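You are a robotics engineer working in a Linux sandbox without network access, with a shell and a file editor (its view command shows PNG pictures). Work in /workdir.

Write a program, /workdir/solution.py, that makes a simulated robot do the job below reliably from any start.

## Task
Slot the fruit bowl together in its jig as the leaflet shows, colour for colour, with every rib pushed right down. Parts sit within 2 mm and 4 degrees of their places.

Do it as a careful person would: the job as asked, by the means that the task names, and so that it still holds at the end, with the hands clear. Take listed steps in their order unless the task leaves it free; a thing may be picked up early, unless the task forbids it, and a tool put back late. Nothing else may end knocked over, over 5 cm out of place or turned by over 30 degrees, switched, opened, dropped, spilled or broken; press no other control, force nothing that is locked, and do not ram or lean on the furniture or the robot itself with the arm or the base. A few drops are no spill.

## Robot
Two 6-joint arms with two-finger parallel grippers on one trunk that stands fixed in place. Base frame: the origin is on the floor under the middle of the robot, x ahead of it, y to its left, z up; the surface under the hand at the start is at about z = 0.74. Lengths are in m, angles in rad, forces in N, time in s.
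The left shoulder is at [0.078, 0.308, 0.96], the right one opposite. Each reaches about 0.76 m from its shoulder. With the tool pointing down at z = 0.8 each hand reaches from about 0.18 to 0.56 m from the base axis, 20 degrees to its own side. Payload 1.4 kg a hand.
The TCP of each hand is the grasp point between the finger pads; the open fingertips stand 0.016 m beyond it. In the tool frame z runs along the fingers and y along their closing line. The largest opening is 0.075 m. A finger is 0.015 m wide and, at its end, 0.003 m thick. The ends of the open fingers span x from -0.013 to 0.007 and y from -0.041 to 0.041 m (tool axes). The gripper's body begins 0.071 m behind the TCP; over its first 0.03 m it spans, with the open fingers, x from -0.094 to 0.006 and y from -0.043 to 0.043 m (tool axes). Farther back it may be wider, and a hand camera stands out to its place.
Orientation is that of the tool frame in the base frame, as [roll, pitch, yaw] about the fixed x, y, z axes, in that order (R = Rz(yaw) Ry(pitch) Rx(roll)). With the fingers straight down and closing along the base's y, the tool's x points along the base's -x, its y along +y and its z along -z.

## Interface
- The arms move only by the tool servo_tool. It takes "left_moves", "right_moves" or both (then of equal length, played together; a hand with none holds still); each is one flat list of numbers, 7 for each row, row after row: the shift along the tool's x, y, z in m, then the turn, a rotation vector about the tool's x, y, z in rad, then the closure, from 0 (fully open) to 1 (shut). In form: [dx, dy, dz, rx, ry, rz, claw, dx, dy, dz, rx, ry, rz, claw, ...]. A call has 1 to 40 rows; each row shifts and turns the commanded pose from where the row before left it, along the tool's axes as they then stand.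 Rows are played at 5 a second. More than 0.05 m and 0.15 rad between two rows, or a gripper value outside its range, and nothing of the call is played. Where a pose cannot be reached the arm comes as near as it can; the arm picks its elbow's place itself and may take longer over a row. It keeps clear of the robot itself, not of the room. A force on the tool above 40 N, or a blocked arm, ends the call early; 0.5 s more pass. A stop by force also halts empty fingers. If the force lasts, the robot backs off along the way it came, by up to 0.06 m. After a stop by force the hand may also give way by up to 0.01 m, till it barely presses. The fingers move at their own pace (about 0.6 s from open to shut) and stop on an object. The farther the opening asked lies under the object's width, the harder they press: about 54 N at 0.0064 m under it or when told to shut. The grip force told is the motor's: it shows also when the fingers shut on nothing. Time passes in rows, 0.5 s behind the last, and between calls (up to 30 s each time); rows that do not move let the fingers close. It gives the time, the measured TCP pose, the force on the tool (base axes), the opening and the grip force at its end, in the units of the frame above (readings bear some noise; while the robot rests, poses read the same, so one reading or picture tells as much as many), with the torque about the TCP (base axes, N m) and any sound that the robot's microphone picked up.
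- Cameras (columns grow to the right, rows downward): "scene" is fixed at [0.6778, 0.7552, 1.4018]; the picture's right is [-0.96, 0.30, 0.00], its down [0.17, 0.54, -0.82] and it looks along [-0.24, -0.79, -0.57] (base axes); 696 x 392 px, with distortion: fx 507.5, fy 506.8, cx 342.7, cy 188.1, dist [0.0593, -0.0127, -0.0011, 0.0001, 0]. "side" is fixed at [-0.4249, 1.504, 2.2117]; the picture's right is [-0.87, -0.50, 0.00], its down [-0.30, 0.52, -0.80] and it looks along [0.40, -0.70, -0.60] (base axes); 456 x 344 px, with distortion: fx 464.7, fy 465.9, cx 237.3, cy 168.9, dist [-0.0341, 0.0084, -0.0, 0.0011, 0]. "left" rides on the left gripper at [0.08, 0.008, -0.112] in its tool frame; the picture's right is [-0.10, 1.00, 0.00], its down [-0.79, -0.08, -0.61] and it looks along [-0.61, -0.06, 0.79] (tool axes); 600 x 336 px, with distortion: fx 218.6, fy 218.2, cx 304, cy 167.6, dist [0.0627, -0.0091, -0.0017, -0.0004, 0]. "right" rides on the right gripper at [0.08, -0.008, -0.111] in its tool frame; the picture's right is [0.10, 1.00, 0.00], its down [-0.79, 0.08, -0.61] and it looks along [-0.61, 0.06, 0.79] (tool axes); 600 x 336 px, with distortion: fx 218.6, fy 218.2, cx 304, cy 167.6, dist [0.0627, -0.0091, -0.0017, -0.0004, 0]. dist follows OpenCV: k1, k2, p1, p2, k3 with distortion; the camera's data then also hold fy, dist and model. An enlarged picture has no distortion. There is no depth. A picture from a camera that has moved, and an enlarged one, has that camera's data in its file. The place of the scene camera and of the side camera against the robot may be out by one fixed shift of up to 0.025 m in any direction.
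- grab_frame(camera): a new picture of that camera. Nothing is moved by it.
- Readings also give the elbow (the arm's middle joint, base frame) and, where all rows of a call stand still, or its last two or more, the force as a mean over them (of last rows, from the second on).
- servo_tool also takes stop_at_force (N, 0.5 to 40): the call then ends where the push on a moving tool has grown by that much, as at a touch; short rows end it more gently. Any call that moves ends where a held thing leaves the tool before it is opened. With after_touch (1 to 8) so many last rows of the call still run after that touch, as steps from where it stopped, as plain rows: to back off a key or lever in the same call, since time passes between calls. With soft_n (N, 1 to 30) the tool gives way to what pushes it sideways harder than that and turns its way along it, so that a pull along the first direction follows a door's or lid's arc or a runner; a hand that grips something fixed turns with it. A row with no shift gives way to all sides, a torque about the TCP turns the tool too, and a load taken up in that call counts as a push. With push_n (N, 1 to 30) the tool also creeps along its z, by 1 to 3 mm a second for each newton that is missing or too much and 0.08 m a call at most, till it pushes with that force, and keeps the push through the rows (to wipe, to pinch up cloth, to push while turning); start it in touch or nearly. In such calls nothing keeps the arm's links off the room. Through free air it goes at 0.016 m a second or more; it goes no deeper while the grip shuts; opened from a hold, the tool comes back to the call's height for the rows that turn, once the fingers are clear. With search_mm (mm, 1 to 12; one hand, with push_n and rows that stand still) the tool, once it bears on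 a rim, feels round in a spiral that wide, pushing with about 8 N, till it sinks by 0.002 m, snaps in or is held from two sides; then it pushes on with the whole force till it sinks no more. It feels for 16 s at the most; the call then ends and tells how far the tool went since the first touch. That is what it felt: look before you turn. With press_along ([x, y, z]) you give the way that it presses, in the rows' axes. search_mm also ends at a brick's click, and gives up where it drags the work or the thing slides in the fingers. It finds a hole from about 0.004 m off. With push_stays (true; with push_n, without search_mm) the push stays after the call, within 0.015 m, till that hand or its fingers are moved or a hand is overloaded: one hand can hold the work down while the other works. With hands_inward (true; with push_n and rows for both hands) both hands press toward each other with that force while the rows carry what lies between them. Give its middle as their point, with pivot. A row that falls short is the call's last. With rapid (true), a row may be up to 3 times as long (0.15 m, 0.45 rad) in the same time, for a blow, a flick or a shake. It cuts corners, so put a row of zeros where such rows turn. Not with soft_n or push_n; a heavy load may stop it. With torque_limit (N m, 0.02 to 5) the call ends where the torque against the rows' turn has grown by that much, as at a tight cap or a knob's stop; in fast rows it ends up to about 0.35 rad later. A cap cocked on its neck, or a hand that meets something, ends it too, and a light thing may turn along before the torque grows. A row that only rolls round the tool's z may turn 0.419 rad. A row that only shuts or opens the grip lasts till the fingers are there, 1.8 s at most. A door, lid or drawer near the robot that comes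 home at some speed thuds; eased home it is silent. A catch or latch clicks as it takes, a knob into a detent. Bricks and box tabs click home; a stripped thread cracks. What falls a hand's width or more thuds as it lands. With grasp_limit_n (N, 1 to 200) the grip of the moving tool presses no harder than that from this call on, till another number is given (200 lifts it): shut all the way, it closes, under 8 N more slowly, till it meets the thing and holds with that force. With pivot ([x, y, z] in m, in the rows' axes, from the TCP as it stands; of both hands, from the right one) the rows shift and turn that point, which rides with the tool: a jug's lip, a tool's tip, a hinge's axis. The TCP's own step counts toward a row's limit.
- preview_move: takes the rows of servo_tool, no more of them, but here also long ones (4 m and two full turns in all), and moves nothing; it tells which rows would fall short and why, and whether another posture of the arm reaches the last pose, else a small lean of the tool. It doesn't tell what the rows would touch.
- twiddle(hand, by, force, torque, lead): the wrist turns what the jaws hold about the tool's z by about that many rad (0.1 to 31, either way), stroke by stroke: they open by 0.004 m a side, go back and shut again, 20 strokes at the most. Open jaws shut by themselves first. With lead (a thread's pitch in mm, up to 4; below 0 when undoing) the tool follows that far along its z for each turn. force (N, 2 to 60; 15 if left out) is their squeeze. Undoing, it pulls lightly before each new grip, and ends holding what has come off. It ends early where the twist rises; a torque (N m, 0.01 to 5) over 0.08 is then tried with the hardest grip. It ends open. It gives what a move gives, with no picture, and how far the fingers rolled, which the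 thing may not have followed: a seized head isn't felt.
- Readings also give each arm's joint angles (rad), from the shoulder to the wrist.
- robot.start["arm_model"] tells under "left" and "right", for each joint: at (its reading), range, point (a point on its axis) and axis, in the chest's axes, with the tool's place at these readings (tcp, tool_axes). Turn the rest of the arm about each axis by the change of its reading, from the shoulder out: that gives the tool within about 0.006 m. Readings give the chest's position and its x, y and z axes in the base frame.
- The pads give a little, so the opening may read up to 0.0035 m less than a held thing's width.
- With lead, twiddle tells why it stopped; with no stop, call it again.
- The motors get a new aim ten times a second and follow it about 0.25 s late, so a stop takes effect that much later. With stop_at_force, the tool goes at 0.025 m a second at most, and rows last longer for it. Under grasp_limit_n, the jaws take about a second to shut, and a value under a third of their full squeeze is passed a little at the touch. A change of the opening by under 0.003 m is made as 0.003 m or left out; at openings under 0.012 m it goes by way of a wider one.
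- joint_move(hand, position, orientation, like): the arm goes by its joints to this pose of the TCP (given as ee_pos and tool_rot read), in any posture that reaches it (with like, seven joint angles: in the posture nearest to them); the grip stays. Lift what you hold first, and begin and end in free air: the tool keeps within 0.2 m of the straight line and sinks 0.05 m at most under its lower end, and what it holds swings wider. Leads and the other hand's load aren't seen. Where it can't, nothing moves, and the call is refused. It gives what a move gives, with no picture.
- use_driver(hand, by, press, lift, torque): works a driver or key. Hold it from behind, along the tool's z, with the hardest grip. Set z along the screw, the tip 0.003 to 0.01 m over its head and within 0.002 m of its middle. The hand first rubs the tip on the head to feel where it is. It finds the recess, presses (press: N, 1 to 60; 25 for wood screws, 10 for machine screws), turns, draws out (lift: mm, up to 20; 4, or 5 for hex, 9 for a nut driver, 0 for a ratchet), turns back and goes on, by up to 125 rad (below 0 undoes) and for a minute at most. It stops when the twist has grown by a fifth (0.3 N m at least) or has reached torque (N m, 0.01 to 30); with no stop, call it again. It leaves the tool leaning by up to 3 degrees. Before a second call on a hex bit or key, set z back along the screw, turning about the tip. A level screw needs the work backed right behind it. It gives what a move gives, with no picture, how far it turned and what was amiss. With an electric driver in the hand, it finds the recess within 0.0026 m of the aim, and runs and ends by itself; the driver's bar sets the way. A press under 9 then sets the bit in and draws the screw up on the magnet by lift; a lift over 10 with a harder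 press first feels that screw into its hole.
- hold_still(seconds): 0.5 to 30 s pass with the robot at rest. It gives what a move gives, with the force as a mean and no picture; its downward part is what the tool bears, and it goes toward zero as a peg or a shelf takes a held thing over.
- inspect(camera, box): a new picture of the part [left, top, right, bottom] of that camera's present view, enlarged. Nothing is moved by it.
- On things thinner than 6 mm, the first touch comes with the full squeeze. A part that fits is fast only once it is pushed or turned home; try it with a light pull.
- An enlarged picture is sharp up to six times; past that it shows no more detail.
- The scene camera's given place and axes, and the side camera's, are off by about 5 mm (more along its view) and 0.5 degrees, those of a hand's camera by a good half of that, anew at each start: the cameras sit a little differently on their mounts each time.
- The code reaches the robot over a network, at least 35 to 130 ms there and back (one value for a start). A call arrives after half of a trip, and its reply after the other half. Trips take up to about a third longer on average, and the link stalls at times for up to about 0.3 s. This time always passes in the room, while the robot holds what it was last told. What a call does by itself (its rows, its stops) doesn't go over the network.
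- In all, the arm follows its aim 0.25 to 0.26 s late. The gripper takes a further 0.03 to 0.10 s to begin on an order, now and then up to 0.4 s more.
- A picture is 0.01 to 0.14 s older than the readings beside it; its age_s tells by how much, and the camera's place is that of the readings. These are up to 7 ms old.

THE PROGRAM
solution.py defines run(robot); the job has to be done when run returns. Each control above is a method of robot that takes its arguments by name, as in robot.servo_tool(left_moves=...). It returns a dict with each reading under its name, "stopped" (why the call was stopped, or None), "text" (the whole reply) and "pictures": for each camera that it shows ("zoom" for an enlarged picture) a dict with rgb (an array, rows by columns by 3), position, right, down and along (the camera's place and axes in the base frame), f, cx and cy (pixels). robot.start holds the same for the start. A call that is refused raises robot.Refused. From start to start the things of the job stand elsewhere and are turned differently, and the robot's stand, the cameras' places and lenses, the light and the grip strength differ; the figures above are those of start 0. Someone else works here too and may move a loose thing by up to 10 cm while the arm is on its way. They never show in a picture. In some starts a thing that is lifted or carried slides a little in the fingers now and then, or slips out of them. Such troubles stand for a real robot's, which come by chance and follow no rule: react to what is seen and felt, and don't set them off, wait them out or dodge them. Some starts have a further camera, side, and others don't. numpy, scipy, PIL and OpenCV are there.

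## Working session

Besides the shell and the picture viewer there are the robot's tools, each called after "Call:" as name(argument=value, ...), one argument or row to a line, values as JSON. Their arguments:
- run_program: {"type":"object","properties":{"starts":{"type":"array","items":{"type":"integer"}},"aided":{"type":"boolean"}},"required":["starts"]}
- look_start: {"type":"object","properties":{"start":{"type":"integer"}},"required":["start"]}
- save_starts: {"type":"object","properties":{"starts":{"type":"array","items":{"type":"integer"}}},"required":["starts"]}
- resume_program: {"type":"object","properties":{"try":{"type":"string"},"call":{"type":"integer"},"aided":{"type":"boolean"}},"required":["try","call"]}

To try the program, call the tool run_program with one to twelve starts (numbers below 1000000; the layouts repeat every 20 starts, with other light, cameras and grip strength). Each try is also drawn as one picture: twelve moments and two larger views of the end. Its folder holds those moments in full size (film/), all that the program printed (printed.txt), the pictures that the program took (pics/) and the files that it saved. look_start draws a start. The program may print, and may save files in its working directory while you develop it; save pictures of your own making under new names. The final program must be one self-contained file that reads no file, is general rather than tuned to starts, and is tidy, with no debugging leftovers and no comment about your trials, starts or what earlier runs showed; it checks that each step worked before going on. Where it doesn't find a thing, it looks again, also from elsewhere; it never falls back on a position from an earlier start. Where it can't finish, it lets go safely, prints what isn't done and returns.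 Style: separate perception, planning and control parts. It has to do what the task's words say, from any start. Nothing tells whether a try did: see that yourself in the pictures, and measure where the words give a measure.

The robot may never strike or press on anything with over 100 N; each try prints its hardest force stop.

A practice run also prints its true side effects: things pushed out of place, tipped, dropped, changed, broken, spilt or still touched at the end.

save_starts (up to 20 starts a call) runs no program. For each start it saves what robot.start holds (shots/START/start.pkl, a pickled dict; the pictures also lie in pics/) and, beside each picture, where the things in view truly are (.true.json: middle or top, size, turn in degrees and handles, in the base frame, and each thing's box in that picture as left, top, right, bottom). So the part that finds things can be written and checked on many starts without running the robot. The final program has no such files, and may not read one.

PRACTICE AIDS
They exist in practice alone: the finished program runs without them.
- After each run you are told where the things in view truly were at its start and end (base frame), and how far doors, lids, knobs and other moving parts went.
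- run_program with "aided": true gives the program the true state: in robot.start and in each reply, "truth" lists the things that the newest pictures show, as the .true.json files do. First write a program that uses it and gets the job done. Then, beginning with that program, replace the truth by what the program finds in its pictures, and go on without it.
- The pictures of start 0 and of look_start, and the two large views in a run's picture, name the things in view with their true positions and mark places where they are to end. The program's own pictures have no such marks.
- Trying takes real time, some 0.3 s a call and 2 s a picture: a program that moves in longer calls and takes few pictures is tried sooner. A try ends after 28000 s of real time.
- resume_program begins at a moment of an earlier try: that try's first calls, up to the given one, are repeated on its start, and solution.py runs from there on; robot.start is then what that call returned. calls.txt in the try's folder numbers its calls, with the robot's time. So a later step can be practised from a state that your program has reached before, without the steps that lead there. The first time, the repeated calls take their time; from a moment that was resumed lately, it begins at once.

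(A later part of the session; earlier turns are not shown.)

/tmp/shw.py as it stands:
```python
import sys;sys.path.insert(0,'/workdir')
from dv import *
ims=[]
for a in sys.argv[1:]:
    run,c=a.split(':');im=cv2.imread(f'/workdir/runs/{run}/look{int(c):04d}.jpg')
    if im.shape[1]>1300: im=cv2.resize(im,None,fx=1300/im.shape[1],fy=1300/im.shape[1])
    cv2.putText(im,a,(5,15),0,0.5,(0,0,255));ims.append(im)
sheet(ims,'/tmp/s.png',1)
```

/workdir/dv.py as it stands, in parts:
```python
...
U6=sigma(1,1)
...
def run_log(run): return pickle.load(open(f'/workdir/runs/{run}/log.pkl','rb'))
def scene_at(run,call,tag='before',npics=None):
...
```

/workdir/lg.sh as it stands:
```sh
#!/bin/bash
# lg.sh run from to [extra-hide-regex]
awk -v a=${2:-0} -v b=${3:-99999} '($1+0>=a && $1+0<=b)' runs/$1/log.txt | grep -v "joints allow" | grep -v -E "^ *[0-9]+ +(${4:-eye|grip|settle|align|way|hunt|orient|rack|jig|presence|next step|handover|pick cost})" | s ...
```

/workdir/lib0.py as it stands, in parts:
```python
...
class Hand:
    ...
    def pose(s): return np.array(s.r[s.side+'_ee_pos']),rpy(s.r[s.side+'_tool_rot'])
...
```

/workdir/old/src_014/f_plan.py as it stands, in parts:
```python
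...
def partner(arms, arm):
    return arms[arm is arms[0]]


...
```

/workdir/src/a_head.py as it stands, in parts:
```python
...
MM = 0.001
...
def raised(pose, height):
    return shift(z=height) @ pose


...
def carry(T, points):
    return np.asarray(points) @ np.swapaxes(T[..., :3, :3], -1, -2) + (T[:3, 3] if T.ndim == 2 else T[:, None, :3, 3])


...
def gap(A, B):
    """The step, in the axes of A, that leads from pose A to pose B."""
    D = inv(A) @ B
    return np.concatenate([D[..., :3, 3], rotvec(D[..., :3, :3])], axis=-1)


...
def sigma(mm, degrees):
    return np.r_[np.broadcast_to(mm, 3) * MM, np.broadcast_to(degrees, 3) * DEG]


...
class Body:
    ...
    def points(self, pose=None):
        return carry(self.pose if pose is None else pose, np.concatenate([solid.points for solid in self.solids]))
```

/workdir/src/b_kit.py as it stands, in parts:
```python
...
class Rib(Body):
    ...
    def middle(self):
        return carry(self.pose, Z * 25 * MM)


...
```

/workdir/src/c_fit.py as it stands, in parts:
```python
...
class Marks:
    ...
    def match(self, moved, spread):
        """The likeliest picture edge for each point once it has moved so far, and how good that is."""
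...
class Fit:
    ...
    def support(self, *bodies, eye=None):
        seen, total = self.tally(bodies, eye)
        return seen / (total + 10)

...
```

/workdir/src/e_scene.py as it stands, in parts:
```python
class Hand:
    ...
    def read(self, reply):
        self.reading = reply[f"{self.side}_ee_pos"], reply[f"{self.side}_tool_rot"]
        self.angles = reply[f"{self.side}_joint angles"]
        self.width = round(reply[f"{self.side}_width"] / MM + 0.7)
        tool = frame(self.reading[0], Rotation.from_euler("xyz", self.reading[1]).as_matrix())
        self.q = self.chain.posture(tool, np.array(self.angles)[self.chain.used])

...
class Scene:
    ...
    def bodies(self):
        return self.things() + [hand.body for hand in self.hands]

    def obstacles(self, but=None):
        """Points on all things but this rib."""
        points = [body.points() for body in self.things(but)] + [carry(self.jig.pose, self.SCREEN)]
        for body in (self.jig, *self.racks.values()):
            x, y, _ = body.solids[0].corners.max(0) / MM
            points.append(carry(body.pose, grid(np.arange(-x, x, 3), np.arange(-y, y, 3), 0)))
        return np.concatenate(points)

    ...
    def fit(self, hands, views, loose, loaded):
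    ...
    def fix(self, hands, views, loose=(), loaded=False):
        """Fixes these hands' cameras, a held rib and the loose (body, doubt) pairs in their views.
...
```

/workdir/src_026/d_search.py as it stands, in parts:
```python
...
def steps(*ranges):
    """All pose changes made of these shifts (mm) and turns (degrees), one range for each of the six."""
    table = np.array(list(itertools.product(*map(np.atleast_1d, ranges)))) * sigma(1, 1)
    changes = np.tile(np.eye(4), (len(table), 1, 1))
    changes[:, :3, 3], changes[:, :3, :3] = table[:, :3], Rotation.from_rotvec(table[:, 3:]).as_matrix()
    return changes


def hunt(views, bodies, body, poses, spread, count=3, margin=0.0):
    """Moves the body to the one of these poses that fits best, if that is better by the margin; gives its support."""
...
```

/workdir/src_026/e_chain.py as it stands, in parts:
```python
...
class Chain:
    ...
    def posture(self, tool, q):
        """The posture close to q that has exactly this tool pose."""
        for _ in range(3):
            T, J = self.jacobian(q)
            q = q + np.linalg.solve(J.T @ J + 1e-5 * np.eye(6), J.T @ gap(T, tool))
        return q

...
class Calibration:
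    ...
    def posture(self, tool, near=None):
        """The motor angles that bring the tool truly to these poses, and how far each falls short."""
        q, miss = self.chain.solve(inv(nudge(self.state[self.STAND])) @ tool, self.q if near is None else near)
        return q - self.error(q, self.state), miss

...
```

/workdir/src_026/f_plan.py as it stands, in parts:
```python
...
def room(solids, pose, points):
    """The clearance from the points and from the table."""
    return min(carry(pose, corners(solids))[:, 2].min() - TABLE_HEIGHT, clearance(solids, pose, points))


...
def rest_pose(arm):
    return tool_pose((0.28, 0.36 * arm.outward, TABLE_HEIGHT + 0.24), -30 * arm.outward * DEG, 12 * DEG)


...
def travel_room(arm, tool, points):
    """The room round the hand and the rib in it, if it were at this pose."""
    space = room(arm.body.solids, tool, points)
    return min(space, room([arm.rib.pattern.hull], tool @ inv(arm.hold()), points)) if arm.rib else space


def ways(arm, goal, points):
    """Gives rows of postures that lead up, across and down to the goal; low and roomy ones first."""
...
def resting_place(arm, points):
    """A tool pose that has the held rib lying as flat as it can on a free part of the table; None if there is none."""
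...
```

View /tmp/s.png

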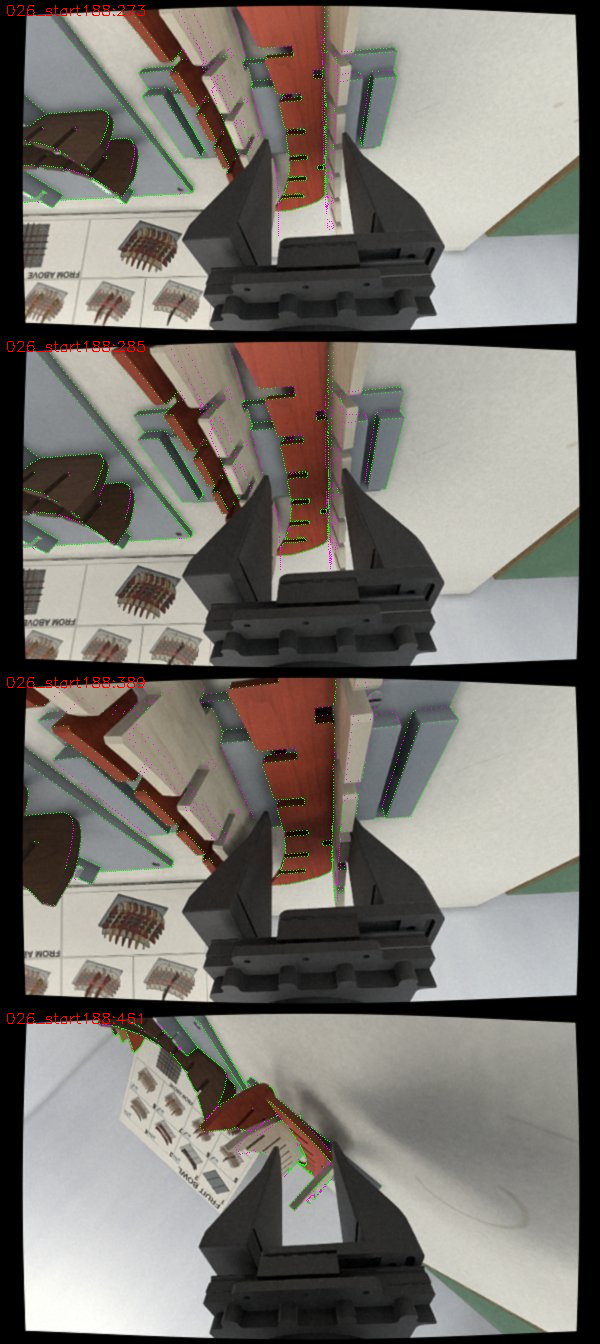

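```bash
cd /workdir && cat /tmp/fw.py; cat src/e_chain.py | sed -n 1,152p
```

```text
import sys;sys.path.insert(0,'/workdir')
from dv import *
import dv
np.set_printoptions(precision=1,suppress=True,linewidth=220,floatmode='fixed')
run,call=sys.argv[1],int(sys.argv[2])
S,hs,vs=scene_at(run,call,'mark')
st,log=run_log(run)
arm=S.hands[1]
print('q',arm.q*100,'tool',arm.body.pose[:3,3]/MM,arm.body.pose[:3,2]*100)
pts=np.r_[S.obstacles(),arm.partner.body.points()]
print('room start',travel_room(arm,arm.body.pose,pts)/MM,'screen',room(arm.body.solids,arm.body.pose,carry(S.jig.pose,S.SCREEN))/MM)
for h in (12,24,48,96): print(h,travel_room(arm,raised(arm.body.pose,h*MM),pts)/MM,arm.calibration.posture(raised(arm.body.pose,h*MM))[1]/MM)
pat,seat=S.vacancies()[0];rib=next(r for r in S.ribs if r.pattern is pat)
R=Route(S.hands,pat,seat,S.jig,S.obstacles(rib));a,pose,g=R.best_pick(rib,[])
arm.opening=g.opening;arm.update()
goal=g.tool(pose,45*MM);print('goal',goal[:3,3]/MM,travel_room(arm,goal,pts)/MM,arm.calibration.posture(goal)[0]*100,arm.calibration.posture(goal)[1]/MM)
print(len(list(ways(arm,goal,pts))),len(list(ways(arm,rest_pose(arm),pts))))
q0=arm.q;q1=arm.calibration.posture(goal)[0]
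print([round(travel_room(arm,t,pts)/MM,1) for t in arm.calibration.tool(np.linspace(q0,q1,25))])
q1=arm.calibration.posture(raised(rest_pose(arm),0.04))[0]
print([round(travel_room(arm,t,pts)/MM,1) for t in arm.calibration.tool(np.linspace(q0,q1,25))])
# ======================================================================================
# Perception: where the hands truly are
# ======================================================================================

class Chain:
    """An arm's six joints as the robot tells them. The methods also take whole arrays of postures."""

    STRAIGHTEST_ELBOW = 0.45

    def __init__(self, start, side):
        model = start["arm_model"][side]
        chest = frame(start["chest position"], np.transpose(start["chest axes"]))
        self.used = [k for k, axis in enumerate(model["axis"]) if np.any(axis)]
        self.rest = np.array(model["at"])[self.used]
        self.low, self.high = np.array(model["range"])[self.used].T + np.array([[0.02], [-0.02]])
        self.low[2] = self.STRAIGHTEST_ELBOW
        axes = np.array(model["axis"])[self.used] @ chest[:3, :3].T
        self.axes = axes / np.linalg.norm(axes, axis=1)[:, None]
        self.points = carry(chest, np.array(model["point"])[self.used])
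        self.twists = np.zeros((6, 4, 4))
        self.twists[:, :3, :3] = np.cross(np.eye(3), self.axes[:, None])
        self.twists[:, :3, 3] = np.cross(self.points, self.axes)
        self.tool = chest @ frame(model["tcp"], Rotation.from_matrix(np.transpose(model["tool_axes"])).as_matrix())

    def links(self, q):
        """The tool's pose, and each joint's axis and a point on it."""
        angles = (q - self.rest)[..., None, None]
        moves = np.eye(4) + np.sin(angles) * self.twists + (1 - np.cos(angles)) * (self.twists @ self.twists)
        for k in range(1, 6):
            moves[..., k, :, :] = moves[..., k - 1, :, :] @ moves[..., k, :, :]
        axes = (moves[..., :3, :3] @ self.axes[:, :, None])[..., 0]
        points = (moves[..., :3, :3] @ self.points[:, :, None])[..., 0] + moves[..., :3, 3]
        return moves[..., 5, :, :] @ self.tool, axes, points

    def forward(self, q):
        return self.links(q)[0]

    def limb(self, q):
        """Points along the middle of the forearm, the wrist and the hand."""
        T, _, points = self.links(q)
        nodes = np.concatenate([points[..., 2:, :], (T @ (-0.044, 0, -0.06, 1))[..., None, :3]], axis=-2)
        return np.concatenate(np.linspace(nodes[..., :-1, :], nodes[..., 1:, :], 8), axis=-2)

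    def jacobian(self, q, attached=np.eye(4)):
        """The pose of a frame on the tool, and its step (in its own axes) for a turn of each joint."""
        T, axes, points = self.links(q)
        T = T @ attached
        R = T[..., :3, :3]
        return T, np.swapaxes(np.concatenate([np.cross(axes, T[..., None, :3, 3] - points) @ R, axes @ R], -1), -1, -2)

    def solve(self, target, q):
        """The postures nearest to these tool poses, found from q on, and how far (m) each falls short."""
        scale = np.r_[1, 1, 1, 0.3, 0.3, 0.3]
        q = np.broadcast_to(q, target.shape[:-2] + (6,))
        for _ in range(40):
            T, J = self.jacobian(q)
            error, J = gap(T, target) * scale, J * scale[:, None]
            Jt = np.swapaxes(J, -1, -2)
            pull, free = (Jt @ error[..., None])[..., 0], np.ones(q.shape, bool)
            for _ in range(2):
                H = Jt @ J * free[..., None] * free[..., None, :] + 5e-5 * np.eye(6)
                step = np.linalg.solve(H, (pull * free)[..., None])[..., 0]
                free &= ~(((q <= self.low) & (step < 0)) | ((q >= self.high) & (step > 0)))
            size = np.abs(step).max(-1, keepdims=True)
            q = np.clip(q + step * np.minimum(1, 0.4 / (size + 1e-12)), self.low, self.high)
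            if size.max() < 1e-5:
                break
        return q, np.linalg.norm(error, axis=-1)

    def posture(self, tool, q):
        """The posture close to q that has exactly this tool pose."""
        for _ in range(3):
            T, J = self.jacobian(q)
            q = q + np.linalg.solve(J.T @ J + 1e-5 * np.eye(6), J.T @ gap(T, tool))
        return q

    def load(self, q):
        """Roughly the torque (N m) that the arm's weight puts on each joint."""
        T, axes, points = self.links(q)
        centres = [points[..., 1:3, :].mean(-2), points[..., 2:4, :].mean(-2), points[..., 4, :],
                   (T @ (-0.044, 0, -0.12, 1))[..., :3]]
        return sum(weight * (np.cross(centre[..., None, :] - points, -Z) * axes).sum(-1) * (np.arange(6) <= last)
                   for centre, weight, last in zip(centres, (13.7, 9.8, 4.9, 8.8), (1, 2, 4, 5)))


class Calibration:
    """Learns from the hand camera's fixes how an arm's true pose differs from its motor readings.

    A Kalman filter estimates the joints' offsets, their give under load, the camera's mount, the
    arm's place against the table and a slack in each joint that holds only near the present posture.
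    """

    OFFSET, GIVE, SLACK, MOUNT, STAND = (slice(6 * k, 6 * k + 6) for k in range(5))
    SLACK_SIZE = 0.002
    BACKLASH = np.array([2.7, 0, 0, 0, 0.6, 1.0]) * 1e-3

    def __init__(self, chain, mount, q):
        self.chain, self.told_mount, self.q = chain, mount, q
        self.play = np.zeros(6)
        self.state = np.zeros(30)
        self.state[self.OFFSET] = (0, -0.007, -0.015, 0, 0, 0)
        self.state[self.GIVE] = (0, 0.001, 0.003, 0.006, 0.02, 0)
        self.covariance = np.diag(np.r_[0.012, 0.01, 0.012, 0.03, 0.03, 0.04, 1e-4, 5e-4, 0.002, 0.005, 0.02, 1e-3,
                                        np.full(6, self.SLACK_SIZE), sigma(2.5, 0.2), sigma((15, 15, 2), (0.2, 0.3, 0.7))] ** 2)

    def moved(self, q):
        """Follows the motors to the posture q."""
        self.play = np.clip(self.play - (q - self.q), -self.BACKLASH, self.BACKLASH)
        kept = np.ones(30)
        kept[self.SLACK] = np.exp(-np.abs(q - self.q).max() / 0.3)
        self.state *= kept
        self.covariance = self.covariance * np.outer(kept, kept) + np.diag((1 - kept ** 2) * self.SLACK_SIZE ** 2)
        self.q = q

    def error(self, q, state):
        return state[self.OFFSET] + state[self.GIVE] * self.chain.load(q) + state[self.SLACK] + self.play

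    def mount(self):
        return self.told_mount @ nudge(self.state[self.MOUNT])

    def tool(self, q=None, state=None):
        q, state = self.q if q is None else q, self.state if state is None else state
        return nudge(state[self.STAND]) @ self.chain.forward(q + self.error(q, state))

    def eye(self, state=None):
        state = self.state if state is None else state
        return self.tool(state=state) @ self.told_mount @ nudge(state[self.MOUNT])

    def posture(self, tool, near=None):
        """The motor angles that bring the tool truly to these poses, and how far each falls short."""
        q, miss = self.chain.solve(inv(nudge(self.state[self.STAND])) @ tool, self.q if near is None else near)
        return q - self.error(q, self.state), miss

    def sensitivity(self):
        eye = self.eye()
        return gap(eye, np.array([self.eye(self.state + step) for step in np.eye(30) * 1e-5])).T / 1e-5

    def doubt(self):
        H = self.sensitivity()
        return np.sqrt(np.diag(H @ self.covariance @ H.T))

    def learn(self, eye, covariance):
        self.covariance[self.SLACK, self.SLACK] += np.eye(6) * 0.0015 ** 2
        before = self.state.copy()
        for _ in range(3):
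            H = self.sensitivity()
            noise = 4 * covariance + np.diag(sigma(0.15, 0.03) ** 2)
            gain = self.covariance @ H.T @ inv(H @ self.covariance @ H.T + noise)
            self.state = before + gain @ (gap(self.eye(), eye) + H @ (self.state - before))
        self.covariance = self.covariance - gain @ H @ self.covariance
```

```bash
cd /workdir && cat > /tmp/fw2.py <<'E'
exec(open('/workdir/dv.py').read())
np.set_printoptions(precision=1,suppress=True,linewidth=220,floatmode='fixed')
run,call,side=sys.argv[1],int(sys.argv[2]),int(sys.argv[3])
st,log=run_log(run)
S,hs,vs=scene_at(run,call,'mark')
arm=S.hands[side]
print('q',arm.q*100,'tool',arm.body.pose[:3,3]/MM,arm.body.pose[:3,2]*100,'rib',arm.rib and arm.rib.pose[:3,3]/MM)
print('limits',arm.chain.low*100,arm.chain.high*100)
pts=np.r_[S.obstacles(arm.rib),arm.partner.body.points()]
print('room start',travel_room(arm,arm.body.pose,pts)/MM,'screen',room(arm.body.solids,arm.body.pose,carry(S.jig.pose,S.SCREEN))/MM)
for h in (12,24,48,96,140): print(h,travel_room(arm,raised(arm.body.pose,h*MM),pts)/MM,arm.calibration.posture(raised(arm.body.pose,h*MM))[1]/MM,arm.calibration.posture(raised(arm.body.pose,h*MM))[0]*100)
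if arm.rib:
    goal=raised(resting_place(arm,pts),30*MM);print('goal',goal[:3,3]/MM,goal[:3,2],travel_room(arm,goal,pts)/MM)
    for h in (0,12,24,48,96,140): print(h,travel_room(arm,raised(goal,h*MM),pts)/MM,arm.calibration.posture(raised(goal,h*MM))[1]/MM,arm.calibration.posture(raised(goal,h*MM))[0]*100)
    print(len(list(ways(arm,goal,pts))))
print(len(list(ways(arm,rest_pose(arm),pts))))
E
python3 /tmp/fw2.py 026_start188 472 0 | tail -22; ./lg.sh 026_start187 690 770 "eye|grip|settle|hunt|orient|rack|jig|woods|take aim|align|way (left|right)" 170 | head -40
```

```text
q [-16.2  56.4 242.5 -63.1  87.6  43.1] tool [408.4 246.4 799.0] [ 64.9 -57.5 -49.9] rib [542.1 251.9 815.6]
limits [-256.3 -151.6   45.0 -151.6    5.5 -203.9] [299.9 203.9 303.4 151.6 308.7 203.9]
room start -3.3219552893944577 screen 30.0
12 -2.987918922221719 0.0009020396580492277 [-16.2  51.3 242.5 -58.1  87.6  43.1]
24 -2.9832110247683925 1.7234554452457794e-05 [-16.2  46.4 242.3 -52.9  87.6  43.1]
48 -1.536406906673113 8.640008688603356e-05 [-16.2  37.0 241.0 -42.3  87.6  43.1]
96 29.923834329492248 0.0009400204929696763 [-16.3  20.6 235.4 -20.4  87.6  43.1]
140 30.0 0.0002856497803307566 [-16.3   9.2 227.0  -0.6  87.6  43.1]
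goal [365.2 239.0 812.2] [ 0.7  0.4 -0.6] 11.10740151155876
0 11.10740151155876 2.513881989753536e-05 [ 44.5  24.3 260.1 -25.8 236.6 148.4]
12 5.440685131110404 2.17625093967839e-05 [ 44.5  18.9 258.9 -19.2 236.6 148.3]
24 1.3373839426930072 1.8897888727554723e-05 [ 44.4  13.8 257.4 -12.7 236.6 148.3]
48 1.6198096687990993 1.5104351646322644e-05 [ 44.4   4.7 253.5   0.2 236.5 148.2]
96 30.0 1.4110285280754988e-05 [ 44.2  -9.4 243.1  24.5 236.4 148.0]
140 30.0 7.663194897877882e-06 [ 44.0 -17.5 230.7  44.8 236.3 147.8]
0
0
 690 PREVIEW left hand would fall short: row 24, 25, 26, 27, 28, 29, 31, 32 (row 24: the arm would meet the robot's body; short by 0.009 m and 0.07 rad; no clear posture 
 691 PREVIEW left hand would fall short: row 26, 27, 28, 29, 31, 32, 33, 34 (row 26: the arm would meet the robot's body; short by 0.009 m and 0.07 rad; no clear posture 
 692 PREVIEW left hand would fall short: row 28, 29, 31, 32, 33, 34, 35 (row 28: the arm would meet the robot's body; short by 0.009 m and 0.087 rad; no clear posture rea
 693 PREVIEW left hand would fall short: row 31, 32, 33, 34, 35, 36 (row 31: the arm would meet the robot's body; short by 0.006 m and 0.0 rad; no clear posture reaches t
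 694 PREVIEW left hand would fall short: row 31, 32, 33, 34, 35, 36 (row 31: the arm would meet the robot's body; short by 0.007 m and 0.0 rad; no clear posture reaches t
 695 PREVIEW left hand would fall short: row 32, 33, 34, 35, 36 (row 32: the arm would meet the robot's body; short by 0.014 m and 0.0 rad; no clear posture reaches the l
 696 PREVIEW left hand would fall short: row 32, 33, 34, 35, 36 (row 32: the arm would meet the robot's body; short by 0.016 m and 0.0 rad; no clear posture reaches the l
 699 PREVIEW left hand would fall short: row 23, 24, 25, 26, 27, 28, 29 (row 23: the arm would meet the robot's body; short by 0.01 m and 0.07 rad; no clear posture reach
 700 PREVIEW left hand would fall short: row 24, 25, 26, 27, 28, 29, 31, 32 (row 24: the arm would meet the robot's body; short by 0.009 m and 0.07 rad; no clear posture 
 701 PREVIEW left hand would fall short: row 26, 27, 28, 29, 31, 32, 33, 34 (row 26: the arm would meet the robot's body; short by 0.009 m and 0.07 rad; no clear posture 
 702 PREVIEW left hand would fall short: row 28, 29, 31, 32, 33, 34, 35 (row 28: the arm would meet the robot's body; short by 0.009 m and 0.087 rad; no clear posture rea
 703 PREVIEW left hand would fall short: row 31, 32, 33, 34, 35, 36 (row 31: the arm would meet the robot's body; short by 0.006 m and 0.0 rad; no clear posture reaches t
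 704 PREVIEW left hand would fall short: row 31, 32, 33, 34, 35, 36 (row 31: the arm would meet the robot's body; short by 0.007 m and 0.0 rad; no clear posture reaches t
 705 PREVIEW left hand would fall short: row 32, 33, 34, 35, 36 (row 32: the arm would meet the robot's body; short by 0.014 m and 0.0 rad; no clear posture reaches the l
 706 PREVIEW left hand would fall short: row 32, 33, 34, 35, 36 (row 32: the arm would meet the robot's body; short by 0.016 m and 0.0 rad; no clear posture reaches the l
 706 TROUBLE the left hand has no free way
 708 pick cost 34.9
 708 PICK long walnut rib right [-119.0 1.9 33.4] [0.14, 0.98, -0.11] 55 0 tool [0.15, 0.07, -0.99]
 712 PREVIEW right hand would fall short: row 34, 35 (row 34: the arm would meet the robot's body; short by 0.012 m and 0.0 rad; no clear posture reaches the last pose fr
 713 PREVIEW right hand would fall short: row 33, 34, 36 (row 33: the arm would meet the robot's body; short by 0.006 m and 0.0 rad; no clear posture reaches the last pos
 714 PREVIEW right hand would fall short: row 32, 34, 35, 36 (row 32: the arm would meet the robot's body; short by 0.01 m and 0.0 rad; no clear posture reaches the last 
 715 PREVIEW right hand would fall short: row 32, 33, 34, 35, 36 (row 32: the arm would meet the robot's body; short by 0.004 m and 0.0 rad; no clear posture reaches the 
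 716 PREVIEW right hand would fall short: row 33, 34, 35, 36 (row 33: the arm would meet the robot's body; short by 0.024 m and 0.0 rad; no clear posture reaches the last
 717 PREVIEW right hand would fall short: row 32, 33, 34, 35, 36 (row 32: the arm would meet the robot's body; short by 0.005 m and 0.0 rad; no clear posture reaches the 
 718 PREVIEW right hand would fall short: row 33, 34, 35, 36 (row 33: the arm would meet the robot's body; short by 0.013 m and 0.0 rad; no clear posture reaches the last
 719 PREVIEW right hand would fall short: row 33, 34, 35, 36 (row 33: the arm would meet the robot's body; short by 0.012 m and 0.0 rad; no clear posture reaches the last
 722 PREVIEW right hand would fall short: row 34, 35 (row 34: the arm would meet the robot's body; short by 0.012 m and 0.0 rad; no clear posture reaches the last pose fr
 723 PREVIEW right hand would fall short: row 33, 34, 36 (row 33: the arm would meet the robot's body; short by 0.006 m and 0.0 rad; no clear posture reaches the last pos
 724 PREVIEW right hand would fall short: row 32, 34, 35, 36 (row 32: the arm would meet the robot's body; short by 0.01 m and 0.0 rad; no clear posture reaches the last 
 725 PREVIEW right hand would fall short: row 32, 33, 34, 35, 36 (row 32: the arm would meet the robot's body; short by 0.004 m and 0.0 rad; no clear posture reaches the 
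 726 PREVIEW right hand would fall short: row 33, 34, 35, 36 (row 33: the arm would meet the robot's body; short by 0.024 m and 0.0 rad; no clear posture reaches the last
 727 PREVIEW right hand would fall short: row 32, 33, 34, 35, 36 (row 32: the arm would meet the robot's body; short by 0.005 m and 0.0 rad; no clear posture reaches the 
 728 PREVIEW right hand would fall short: row 33, 34, 35, 36 (row 33: the arm would meet the robot's body; short by 0.013 m and 0.0 rad; no clear posture reaches the last
 729 PREVIEW right hand would fall short: row 33, 34, 35, 36 (row 33: the arm would meet the robot's body; short by 0.012 m and 0.0 rad; no clear posture reaches the last
 729 TROUBLE the right hand has no free way
 729 pick cost 34.9
 729 PICK long walnut rib left [-119.0 1.9 33.4] [0.14, 0.98, -0.11] 55 0 tool [0.15, 0.07, -0.99]
 733 PREVIEW left hand would fall short: row 34, 35 (row 34: the arm would meet the robot's body; short by 0.008 m and 0.017 rad; no clear posture reaches the last pose f
 734 PREVIEW left hand would fall short: row 34, 35, 36 (row 34: the arm would meet the robot's body; short by 0.01 m and 0.017 rad; no clear posture reaches the last pos
 735 PREVIEW left hand would fall short: row 33, 34, 35, 36 (row 33: the arm would meet the robot's body; short by 0.003 m and 0.0 rad; no clear posture reaches the last 
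```

```bash
cd /workdir && ./lg.sh 026_start186 445 470 "eye|grip|settle|hunt|orient|rack|jig|woods|take aim|align" 190;  ./lg.sh 026_start186 490 600 "eye|grip|settle|hunt|orient|rack|jig|woods|take aim|align|way" 190; echo; ./lg.sh 026_start193 185 260 "eye|grip|settle|hunt|orient|rack|jig|woods|take aim|align|way" 190; for b in 020 021 022 023 024 025 026; do for d in runs/${b}_*; do n=$(grep -c "slipped out" $d/log.txt); i=$(grep -c "INJECT" $d/log.txt); s=$(grep -c "TROUBLE.* slid in" $d/log.txt); [ $n != $i -o $s != 0 ] && echo -n "$(basename $d):slip$((n-i)),slid$s  "; done; done
```

```text
 447 CHECK long maple rib [ 0.3 -0.0 0.1 1.7 -0.2 0.1] sup [76.0 74.0 83.0 69.0 79.0 64.0] z [ 0.1 0.1 -0.0 0.1 -0.0 0.1]
 447 pick cost 8.1
 447 PICK short walnut rib right [-102.0 0.0 43.3] [0.42, 0.0, -0.91] 20 0 tool [0.42, -0.06, -0.91]
 449 way left 1.5 0.904 False
 452 way right 0.89 0.86 False
 455 presence 0.76 [ 89.6 108.5] [ 0.1 -0.2 0.0 0.7 0.0 0.2]
 460 grasp right [ 0.8 -1.0 -0.4 0.1 0.1 0.0] width 6 6
 461 next step 5.6 right [-102.9 -0.0 43.3]
 461 SET IN lean 0.0 [ 48.9 45.3 188.6 44.6 184.2 51.9]
 461 way right 1.0 0.915 False
 463 STOPPED stopped in row 1 (right hand): the held thing left the tool; the commanded pose is now the measured one
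 463 TEXT ['stopped in row 1 (right hand): the held thing left the tool; the commanded pose is now the measured one']
 465 TROUBLE the short walnut rib slipped out of the right hand
 466 way right 0.98 0.856 False
 468 way right 1.5 0.959 False
 496 grasp right [ 0.4 -1.2 0.8 0.4 -0.3 0.0] width 6 6
 497 next step 5.9 right [-101.9 0.0 36.4]
 497 SET IN lean 0.0 [ 51.4 42.0 199.9 28.7 190.0 52.0]
 518 down 0 low 0 [ 0.6 -0.7 2.2 -0.1 -0.7 -0.3]
 523 CHECK short walnut rib [ 0.2 0.1 0.2 -0.0 0.1 0.0] sup [85.0 66.0 85.0 78.0 83.0 75.0 67.0] z [0.3 0.2 0.4 0.1 0.4 0.1 0.2]
 523 pick cost 7.1
 523 PICK short padauk rib right [-34.0 0.0 19.6] [0.26, 0.0, -0.97] 20 0 tool [0.26, -0.03, -0.97]
 531 presence 0.71 [138.9 186.8] [ 0.1 0.2 0.0 0.3 -0.0 -0.1]
 536 grasp right [-0.4 -0.6 -0.8 0.2 -0.3 0.0] width 6 6
 537 STOPPED stopped in row 5 (right hand): the held thing left the tool; the commanded pose is now the measured one
 537 TEXT ['stopped in row 5 (right hand): the held thing left the tool; the commanded pose is now the measured one']
 539 TROUBLE the short padauk rib slipped out of the right hand
 552 find rib [76.2 76.1 61.8 76.5 29.4 76.2 43.4 45.0] [68.3 68.3 71.4 71.4 19.8 69.8 39.7 38.1]
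 557 FOUND short padauk rib 0.76 [ -6.5 -378.5 0.8] [ 9.7 0.1 173.9]
 557 pick cost 18.3
 557 PICK short padauk rib right [34.0 0.0 23.6] [0.26, 0.0, -0.97] 20 0 tool [0.24, -0.19, -0.95]
 563 presence 0.57 [125.7 210.8] [ 0.3 -1.1 0.0 -0.3 -0.0 0.6]
 568 grasp right [-0.3 -0.2 -1.4 0.1 -0.1 0.3] width 6 6
 569 next step 4.3 right [34.0 0.0 25.1]
 569 SET IN lean 0.0 [ 24.9 103.9 91.1 95.6 169.7 31.0]
 571 STOPPED stopped in row 7 (right hand): the held thing left the tool; the commanded pose is now the measured one
 571 TEXT ['stopped in row 7 (right hand): the held thing left the tool; the commanded pose is now the measured one']
 573 TROUBLE the short padauk rib slipped out of the right hand
 586 find rib [67.9 68.8 68.8 67.9 68.2 68.0 62.7 15.9] [93.7 93.7 93.7 95.2 95.2 93.7 89.7 20.6]
 591 FOUND short padauk rib 0.66 [ -6.8 -397.9 16.9] [-108.4 -0.0 172.5]
 591 pick cost 26.9
 591 PICK short padauk rib right [-34.0 -0.3 16.8] [-0.5, 0.87, 0.03] 48 0 tool [0.53, 0.18, -0.83]
 597 presence 0.72 [148.2 196.8] [ 0.1 0.3 0.1 0.2 -0.0 -0.0]

 202 grasp right [ 0.3 -0.4 -0.1 0.0 -0.2 -0.1] width 6 6
 206 next step 0.0 right [ 8.8 0.0 15.9]
 206 SET IN lean 0.0 [ 35.8 73.7 159.7 51.2 107.8 -113.6]
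 208 STOPPED stopped in row 5 (right hand): the held thing left the tool; the commanded pose is now the measured one
 208 TEXT ['stopped in row 5 (right hand): the held thing left the tool; the commanded pose is now the measured one']
 210 TROUBLE the long padauk rib slipped out of the right hand
 235 find rib [75.3 75.4 75.4 75.4 75.3 75.2 75.4 75.4] [97.6 97.6 97.6 97.6 97.6 97.6 97.6 97.6]
 245 FOUND long padauk rib 0.74 [-65.9 19.3 29.9] [-91.6 -10.8 -86.9]
 245 pick cost 23.9
 245 PICK long padauk rib right [85.0 10.0 23.5] [0.0, 1.0, -0.0] 60 0 tool [-0.02, -0.19, -0.98]
 251 presence 0.70 [205.7 284.2] [-0.2 -0.0 0.0 0.2 0.0 0.0]
 259 grasp right [-0.4 0.0 -0.6 0.1 -0.2 -0.2] width 48 46
 260 next step inf right [84.6 9.4 23.5]
 260 handover 10.9 6.7
 260 HAND OVER left [-59.5 0.0 26.3] [-80.0 40.0 105.0 -27.2 15.7 -58.6]
020_start127:slip0,slid1  021_start121:slip1,slid2  021_start123:slip0,slid2  021_start131:slip0,slid1  021_start133:slip0,slid2  023_start140:slip0,slid1  025_start165:slip0,slid1  025_start172:slip0,slid1  025_start177:slip0,slid1  026_start180:slip0,slid1  026_start181:slip0,slid2  026_start182:slip0,slid1  026_start186:slip3,slid1  026_start187:slip0,slid1  026_start193:slip1,slid0  
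```

```bash
cd /workdir && ./lg.sh 026_start187 118 560 "eye|grip|hunt|orient|rack|jig|woods|take aim|align|way|PREVIEW|find rib|settle" 170; for s in 180:255:268 191:795:812; do IFS=: read a b c <<< $s; ./lg.sh 026_start$a $((b-15)) $c "eye|grip|hunt|orient|rack|jig|woods|take aim|align|way|PREVIEW|find rib" 170; done
```

```text
 118 INJECT DROP long walnut rib [537.6 83.4 847.5]
 122 TROUBLE the long walnut rib slipped out of the left hand
 154 FOUND long walnut rib 0.77 [ -8.7 159.9 -5.2] [-74.3 -0.4 175.7]
 154 pick cost 30.6
 154 PICK long walnut rib left [119.0 0.8 33.4] [-0.27, 0.94, -0.21] 55 0 tool [0.26, -0.07, -0.96]
 162 presence 0.73 [132.5 172.5] [-0.0 -0.1 0.0 0.0 0.0 -0.1]
 168 grasp left [-0.0 -1.2 -1.2 -0.1 -0.1 0.2] width 1 41
 170 TROUBLE the left hand missed the long walnut rib
 200 FOUND long walnut rib 0.79 [-12.2 156.2 3.2] [ 89.9 -0.1 -17.0]
 200 pick cost 28.8
 200 PICK long walnut rib left [51.0 1.9 17.4] [-0.17, 0.98, -0.02] 49 0 tool [0.17, -0.04, -0.98]
 208 presence 0.75 [226.7 291.8] [ 0.1 -0.1 0.1 -0.3 -0.0 -0.2]
 214 grasp left [ 1.7 -0.6 -0.5 -0.0 0.1 0.3] width 36 35
 215 next step inf left [52.8 1.7 17.5]
 215 handover 10.7 6.4
 215 HAND OVER right [-59.5 0.0 22.5] [-120.0 40.0 105.0 -31.1 -66.7 115.6]
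 221 slid [ 4.0 -5.0 -5.3 0.8 -5.8 6.2]
 221 TROUBLE the long walnut rib slid in the left hand
 223 next step inf left [51.3 2.3 18.2]
 223 handover 13.5 7.5
 223 HAND OVER right [-76.5 0.0 27.2] [-120.0 80.0 105.0 -31.1 -66.7 115.6]
 242 grasp right [-1.0 -0.1 -0.6 -0.6 -0.3 -0.0] width 6 6
 246 next step 3.2 right [-75.8 0.0 28.2]
 246 SET IN lean 0.0 [ 30.3 95.0 112.9 84.7 118.7 -110.3]
 253 TROUBLE the long walnut rib has left its seat
 253 PUT DOWN [336.0 -77.3 773.6]
 294 FOUND long walnut rib 0.75 [-47.1 -23.2 23.1] [-90.1 -0.1 104.9]
 326 FOUND long walnut rib 0.88 [-148.0 41.5 -5.6] [ 89.8 0.0 -92.6]
 326 pick cost 13.4
 326 PICK long walnut rib left [-93.5 0.0 33.4] [0.26, 0.0, -0.97] 29 -30 tool [0.88, -0.03, -0.48]
 334 presence 0.82 [212.3 247.7] [ 0.0 0.2 -0.0 -0.1 0.0 0.0]
 340 grasp left [-0.7 -0.3 -1.4 0.1 -0.3 -0.3] width 1 6
 342 TROUBLE the left hand missed the long walnut rib
 375 FOUND long walnut rib 0.80 [-34.1 -37.3 23.0] [ 90.0 -0.0 -112.7]
 375 pick cost 15.7
 375 PICK long walnut rib left [-17.0 0.0 10.8] [0.42, 0.0, -0.91] 29 -30 tool [0.56, -0.69, -0.45]
 384 presence 0.78 [231.9 286.0] [0.1 0.1 0.0 0.0 0.1 0.1]
 391 grasp left [ 0.4 0.2 -0.8 0.1 0.4 -0.0] width 6 6
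 392 next step 4.7 left [-17.8 0.0 11.2]
 392 SET IN lean 4.0 [ 57.9 113.5 84.6 86.1 121.7 -106.2]
 415 down 0 low 3 [ 0.1 0.7 3.4 3.5 -0.0 0.1]
 420 CHECK long walnut rib [-0.1 0.2 0.3 0.0 -0.0 0.0] sup [84.0] z [0.28]
 420 pick cost 34.9
 420 PICK long walnut rib left [119.0 3.0 33.4] [0.0, 1.0, -0.0] 55 0 tool [-0.0, 0.0, -1.0]
 428 presence 0.81 [170.8 200.5] [ 0.3 0.3 -0.0 0.3 0.0 -0.1]
 434 grasp left [ 1.4 1.2 0.3 -0.1 -0.0 -0.3] width 32 41
 436 TROUBLE the left hand missed the long walnut rib
 479 STOCK 10 [84.4 73.1 80.8 69.7 78.8 75.0 87.4 85.1 78.2 78.5 84.2 76.7]
 511 FOUND long walnut rib 0.85 [-202.4 23.6 -5.9] [-89.8 0.0 59.3]
 511 pick cost 47.8
 511 PICK long walnut rib right [-17.0 1.9 15.4] [-0.17, 0.98, 0.0] 45 0 tool [-0.1, -0.15, -0.98]
 517 presence 0.00 [ 1.1 299.9] [ 0.0 -0.0 -0.0 0.0 0.0 -0.0]
 517 TROUBLE the long walnut rib is not where it was
 550 FOUND long walnut rib 0.74 [-263.9 75.0 -5.5] [-89.8 0.1 59.7]
 550 pick cost 28.0
 550 TROUBLE the long walnut rib can't be taken hold of
 245 FOUND long padauk rib 0.79 [ -3.8 310.7 15.3] [90.0 -0.0 -6.0]
 245 pick cost 27.9
 245 PICK long padauk rib left [17.0 1.9 18.0] [-0.17, 0.98, -0.0] 50 0 tool [0.17, -0.02, -0.98]
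 251 presence 0.78 [234.0 288.9] [ 0.3 -0.3 -0.1 0.3 -0.0 -0.1]
 252 settle left [-2.4 -0.5 12.1 0.1 -0.5 0.1]
 253 settle left [-2.2 -0.9 11.8 0.2 0.0 0.2]
 254 settle left [-2.5 -0.3 11.4 0.3 0.0 0.1]
 255 settle left [-2.2 -0.5 11.2 0.4 -0.4 0.1]
 258 settle left [-2.1 -0.9 34.6 0.5 -1.2 -0.1]
 259 settle left [-2.7 -3.6 33.6 1.4 -1.3 0.2]
 260 settle left [-2.7 -3.3 33.3 1.3 -1.0 0.2]
 261 settle left [-2.8 -2.8 33.2 1.2 -1.1 -0.0]
 264 grasp left [ 1.0 0.8 -35.3 -1.3 1.6 0.3] width 1 36
 266 TROUBLE the left hand missed the long padauk rib
 785 FOUND short maple rib 0.89 [ 0.3 -101.7 0.3] [ -0.1 0.2 174.3]
 791 CHECK short maple rib [-0.1 -0.2 0.3 0.1 0.1 0.0] sup [75.0 72.0 82.0 86.0 90.0 89.0 68.0 85.0 81.0 83.0 77.0 90.0] z [0.2 0.2 0.2 0.3 0.1 0.2 0.2 0.2 0.2 0.3 0.2 0.
 791 pick cost 9.1
 791 PICK short maple rib right [-34.0 0.0 41.7] [0.34, 0.0, -0.94] 20 0 tool [0.34, -0.04, -0.94]
 799 presence 0.30 [ 45.1 139.2] [ 0.0 -0.2 -0.0 0.4 -0.0 0.6]
 800 settle right [-1.5 -0.7 0.1 -0.0 -0.4 -0.2]
 801 settle right [-1.4 -0.4 -0.7 0.1 -0.4 0.1]
 803 settle right [ 5.2 -0.4 10.6 0.4 0.5 -0.0]
 804 settle right [ 4.6 -0.2 9.7 0.3 0.2 -0.3]
 805 settle right [ 4.7 -0.3 9.8 0.1 1.3 0.1]
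 806 settle right [ 4.5 -0.5 9.5 0.2 1.2 0.1]
 809 grasp right [ -5.2 1.0 -10.3 -0.4 -1.0 -0.1] width 1 6
 811 TROUBLE the right hand missed the short maple rib
```

```bash
cd /workdir && ./lg.sh 026_start191 809 850 "eye|grip|hunt|orient|rack|jig|woods|take aim|align|way|PREVIEW" 170; python3 /tmp/shw.py 026_start191:799 026_start191:808 026_start187:162 026_start187:167; grep -h presence runs/026_*/log.txt runs/025_*/log.txt | awk '{print $3}' | sort -n | head -30 | tr '\n' ' '
```

```text
 809 grasp right [ -5.2 1.0 -10.3 -0.4 -1.0 -0.1] width 1 6
 811 TROUBLE the right hand missed the short maple rib
 823 find rib [54.3 81.3 81.4 81.4 81.3 57.6 81.3 81.4] [76.9 88.0 86.1 88.0 88.0 89.8 88.0 86.1]
 828 FOUND short maple rib 0.83 [ 3.6 -314.0 0.7] [ 9.8 0.2 174.2]
 828 pick cost 14.8
 828 PICK short maple rib right [34.0 0.0 37.7] [0.5, 0.0, -0.87] 20 0 tool [0.49, -0.2, -0.85]
 834 presence 0.48 [ 82.0 159.7] [ 0.1 -0.4 0.0 -0.4 0.0 0.2]
 835 settle right [-2.5 -1.7 -0.7 -0.1 -0.3 0.2]
 836 settle right [-0.2 -0.5 -1.8 -0.5 0.3 0.2]
 837 settle right [-1.1 -0.6 -0.9 -0.4 -0.0 0.2]
 839 settle right [ 0.3 -2.2 -0.6 0.0 -0.0 0.4]
 840 settle right [-0.1 -0.0 -0.2 -0.9 -0.1 -0.1]
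 842 grasp right [-0.0 -0.1 0.5 0.8 0.2 0.1] width 6 6
 843 next step 10.4 right [34.2 -0.0 37.3]
 843 SET IN lean 0.0 [ 49.9 108.4 81.6 82.1 185.0 56.6]
 849 slid [-0.6 -0.2 -0.0 -0.1 0.2 0.2]
0.00 0.27 0.30 0.32 0.33 0.34 0.38 0.38 0.38 0.39 0.39 0.42 0.43 0.43 0.43 0.44 0.44 0.45 0.46 0.46 0.47 0.48 0.48 0.49 0.49 0.49 0.49 0.49 0.50 0.50 
```

View /tmp/s.png

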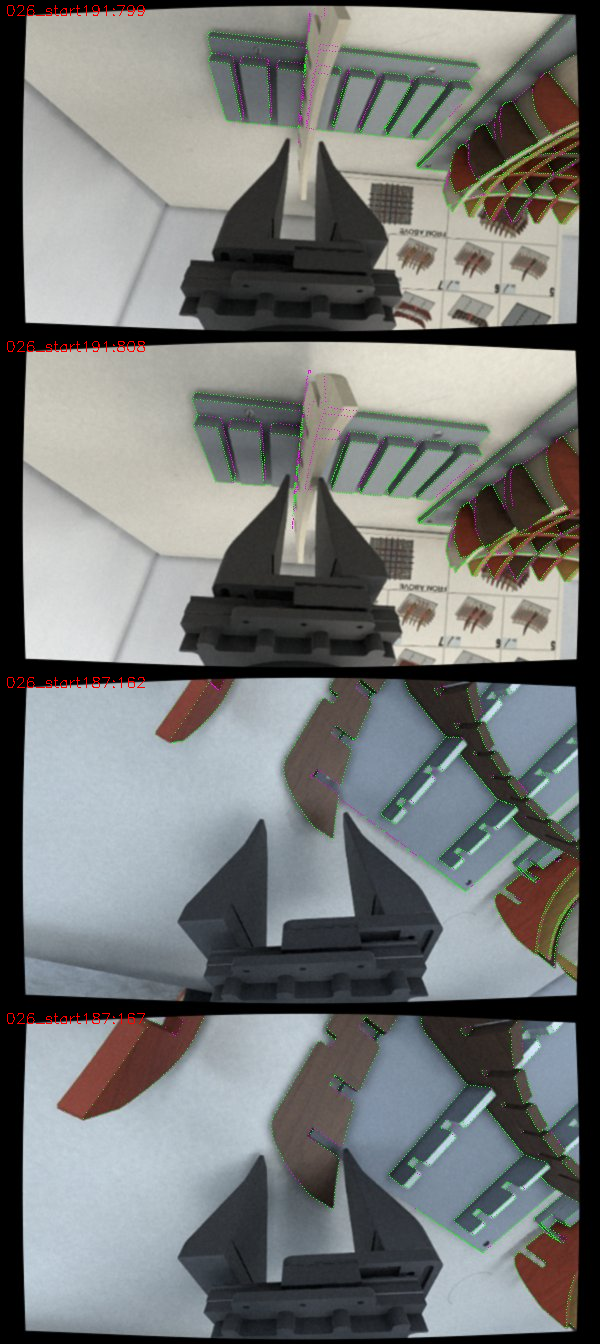

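```bash
cd /workdir && cat > /tmp/lean.py <<'E'
exec(open('/workdir/dv.py').read())
np.set_printoptions(precision=1,suppress=True,linewidth=220,floatmode='fixed')
def note(*a): pass
import re
for run in sorted(os.listdir('runs')):
    if run[:3] not in sys.argv[1:]: continue
    L=open(f'runs/{run}/log.txt').read().split('\n');name=None
    for l in L:
        m=re.match(r' *(\d+) PICK (\w+ \w+ rib) (\w+)',l)
        if m: name=m.group(2)
        m=re.match(r' *(\d+) presence ([\d.]+)',l)
        if m and 0<float(m.group(2))<0.5:
            c=int(m.group(1));S,hs,vs=scene_at(run,c,'before',1);h=hs[0]
            rib=min((r for r in S.ribs if r.pattern.name==name and r not in S.seats),key=lambda r:np.linalg.norm(r.middle()-h.body.pose[:3,3]))
            p0=rib.pose;fit=S.fix(hs,vs,[(rib,sigma((1,1,0.3),(2,0.3,0.7)))]);s=fit.support(rib);p1=rib.pose
            s2=hunt(vs,S.bodies(),rib,rib.pose@steps(0,(-1,0,1),0,range(-12,13,2),0,(-1,0,1)),sigma((1,1,0.3),(2,0.3,0.7)),margin=0.08)
            print(run,c,name,m.group(2),'%.2f %.2f'%(s,s2),gap(p0,p1)/U6,gap(p0,rib.pose)/U6)
E
python3 /tmp/lean.py 025 026
```

```text
025_start162 148 long walnut rib 0.44 0.44 0.42 [ 0.6 -0.6  0.1  0.5 -0.0  0.6] [ 0.8 -0.6  0.1  0.1 -0.1  0.6]
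025_start162 265 long walnut rib 0.45 0.46 0.44 [ 0.6 -0.8  0.1  0.3 -0.0  0.6] [ 0.9 -1.1  0.1 -0.2 -0.0  0.6]
025_start162 378 long walnut rib 0.39 0.40 0.40 [ 1.0  0.0  0.1 -0.9  0.1 -0.4] [ 1.4  0.0  0.1 -1.1  0.1 -0.5]
025_start162 453 long walnut rib 0.43 0.43 0.44 [ 0.6 -1.1  0.1 -0.2 -0.0  0.5] [ 0.9 -1.3  0.1 -0.7 -0.1  0.5]
025_start162 590 long walnut rib 0.38 0.37 0.39 [ 0.7  0.0  0.1 -1.2  0.0 -0.4] [ 1.3 -0.1  0.2 -1.5  0.1 -0.4]
025_start162 708 long walnut rib 0.39 0.40 0.41 [ 0.4 -0.1  0.0 -0.5  0.1 -0.2] [ 0.4 -0.2  0.0 -0.7  0.1 -0.3]
025_start162 1186 long walnut rib 0.43 0.45 0.44 [ 0.5 -0.8  0.0 -0.2  0.0  0.4] [ 0.7 -0.9  0.1 -0.6  0.0  0.4]
025_start162 1265 long walnut rib 0.49 0.50 0.49 [ 0.5 -1.0  0.1 -0.1 -0.0  0.5] [ 0.9 -1.3  0.1 -0.6 -0.0  0.4]
025_start162 1373 long walnut rib 0.34 0.35 0.37 [ 1.0  0.0  0.1 -1.1  0.1 -0.5] [ 1.3 -0.1  0.1 -1.5  0.1 -0.5]
025_start162 1442 long walnut rib 0.38 0.40 0.41 [ 1.0 -0.1  0.1 -1.2  0.1 -0.4] [ 1.4 -0.2  0.2 -1.6  0.1 -0.4]
025_start162 1511 long walnut rib 0.43 0.43 0.42 [ 0.6 -1.0  0.1 -0.1 -0.0  0.5] [ 1.0 -1.2  0.1 -0.5 -0.1  0.5]
025_start162 1622 long walnut rib 0.38 0.39 0.38 [ 0.5 -0.2  0.1 -0.8  0.0 -0.2] [ 0.6 -0.3  0.1 -1.2  0.0 -0.2]
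025_start162 1691 long walnut rib 0.42 0.44 0.44 [ 0.5 -0.8  0.1  0.2  0.0  0.6] [ 0.8 -1.0  0.1 -0.0  0.0  0.6]
025_start172 400 short walnut rib 0.44 0.46 0.60 [ 0.0 -0.2  0.0  0.0 -0.0 -0.1] [ 0.1  0.2 -0.0  0.8 -0.0 -0.1]
025_start172 493 short padauk rib 0.46 0.46 0.48 [ 0.0 -0.3  0.0 -0.1  0.0 -0.1] [ 0.0 -0.4  0.0 -0.1  0.0 -0.1]
025_start174 341 long maple rib 0.49 0.48 0.48 [0.7 0.0 0.1 0.2 0.1 0.0] [0.6 0.1 0.2 0.1 0.1 0.0]
025_start175 332 long maple rib 0.49 0.50 0.50 [0.5 0.2 0.1 0.1 0.1 0.1] [0.5 0.2 0.1 0.0 0.1 0.2]
026_start180 563 long maple rib 0.27 0.22 0.40 [-0.0  0.2 -0.0 -0.9 -0.0 -0.2] [ 0.2 -0.7  0.0  4.9  0.0 -1.8]
026_start180 608 long maple rib 0.49 0.50 0.50 [ 0.2  0.1  0.0  0.3  0.0 -0.1] [ 0.1  0.1  0.0  0.4 -0.0 -0.1]
026_start183 622 short padauk rib 0.46 0.46 0.47 [-0.0 -0.4  0.0 -0.3 -0.0 -0.1] [-0.0 -0.5  0.0 -0.3 -0.0 -0.1]
026_start185 330 long maple rib 0.48 0.49 0.50 [ 0.5 -0.0  0.1  0.1  0.0 -0.1] [ 0.5 -0.0  0.1  0.1 -0.0 -0.2]
026_start186 137 long walnut rib 0.32 0.32 0.65 [ 0.1 -0.8  0.0  0.9 -0.0  0.3] [ 0.7 -1.0 -0.0 -9.7 -0.1 -0.1]
026_start186 345 long maple rib 0.33 0.29 0.53 [-0.1  0.0 -0.0 -0.3 -0.0 -0.1] [0.3 0.9 0.1 9.8 0.1 0.1]
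026_start189 569 short padauk rib 0.47 0.46 0.57 [ 0.0 -0.1  0.0  0.2  0.0 -0.2] [ 0.1  0.8  0.0  1.5  0.1 -0.3]
026_start191 799 short maple rib 0.30 0.30 0.73 [ 0.0 -0.2 -0.0  0.4 -0.0  0.6] [ 0.5 -1.0 -0.0 -9.7 -0.0 -0.3]
026_start191 834 short maple rib 0.48 0.48 0.44 [ 0.1 -0.4  0.0 -0.4  0.0  0.2] [ 0.1 -0.6  0.0  1.4  0.0  0.2]
026_start193 743 short padauk rib 0.49 0.50 0.50 [-0.0 -0.4  0.0 -0.3  0.0 -0.1] [-0.0 -0.5  0.0 -0.4 -0.0 -0.1]
```

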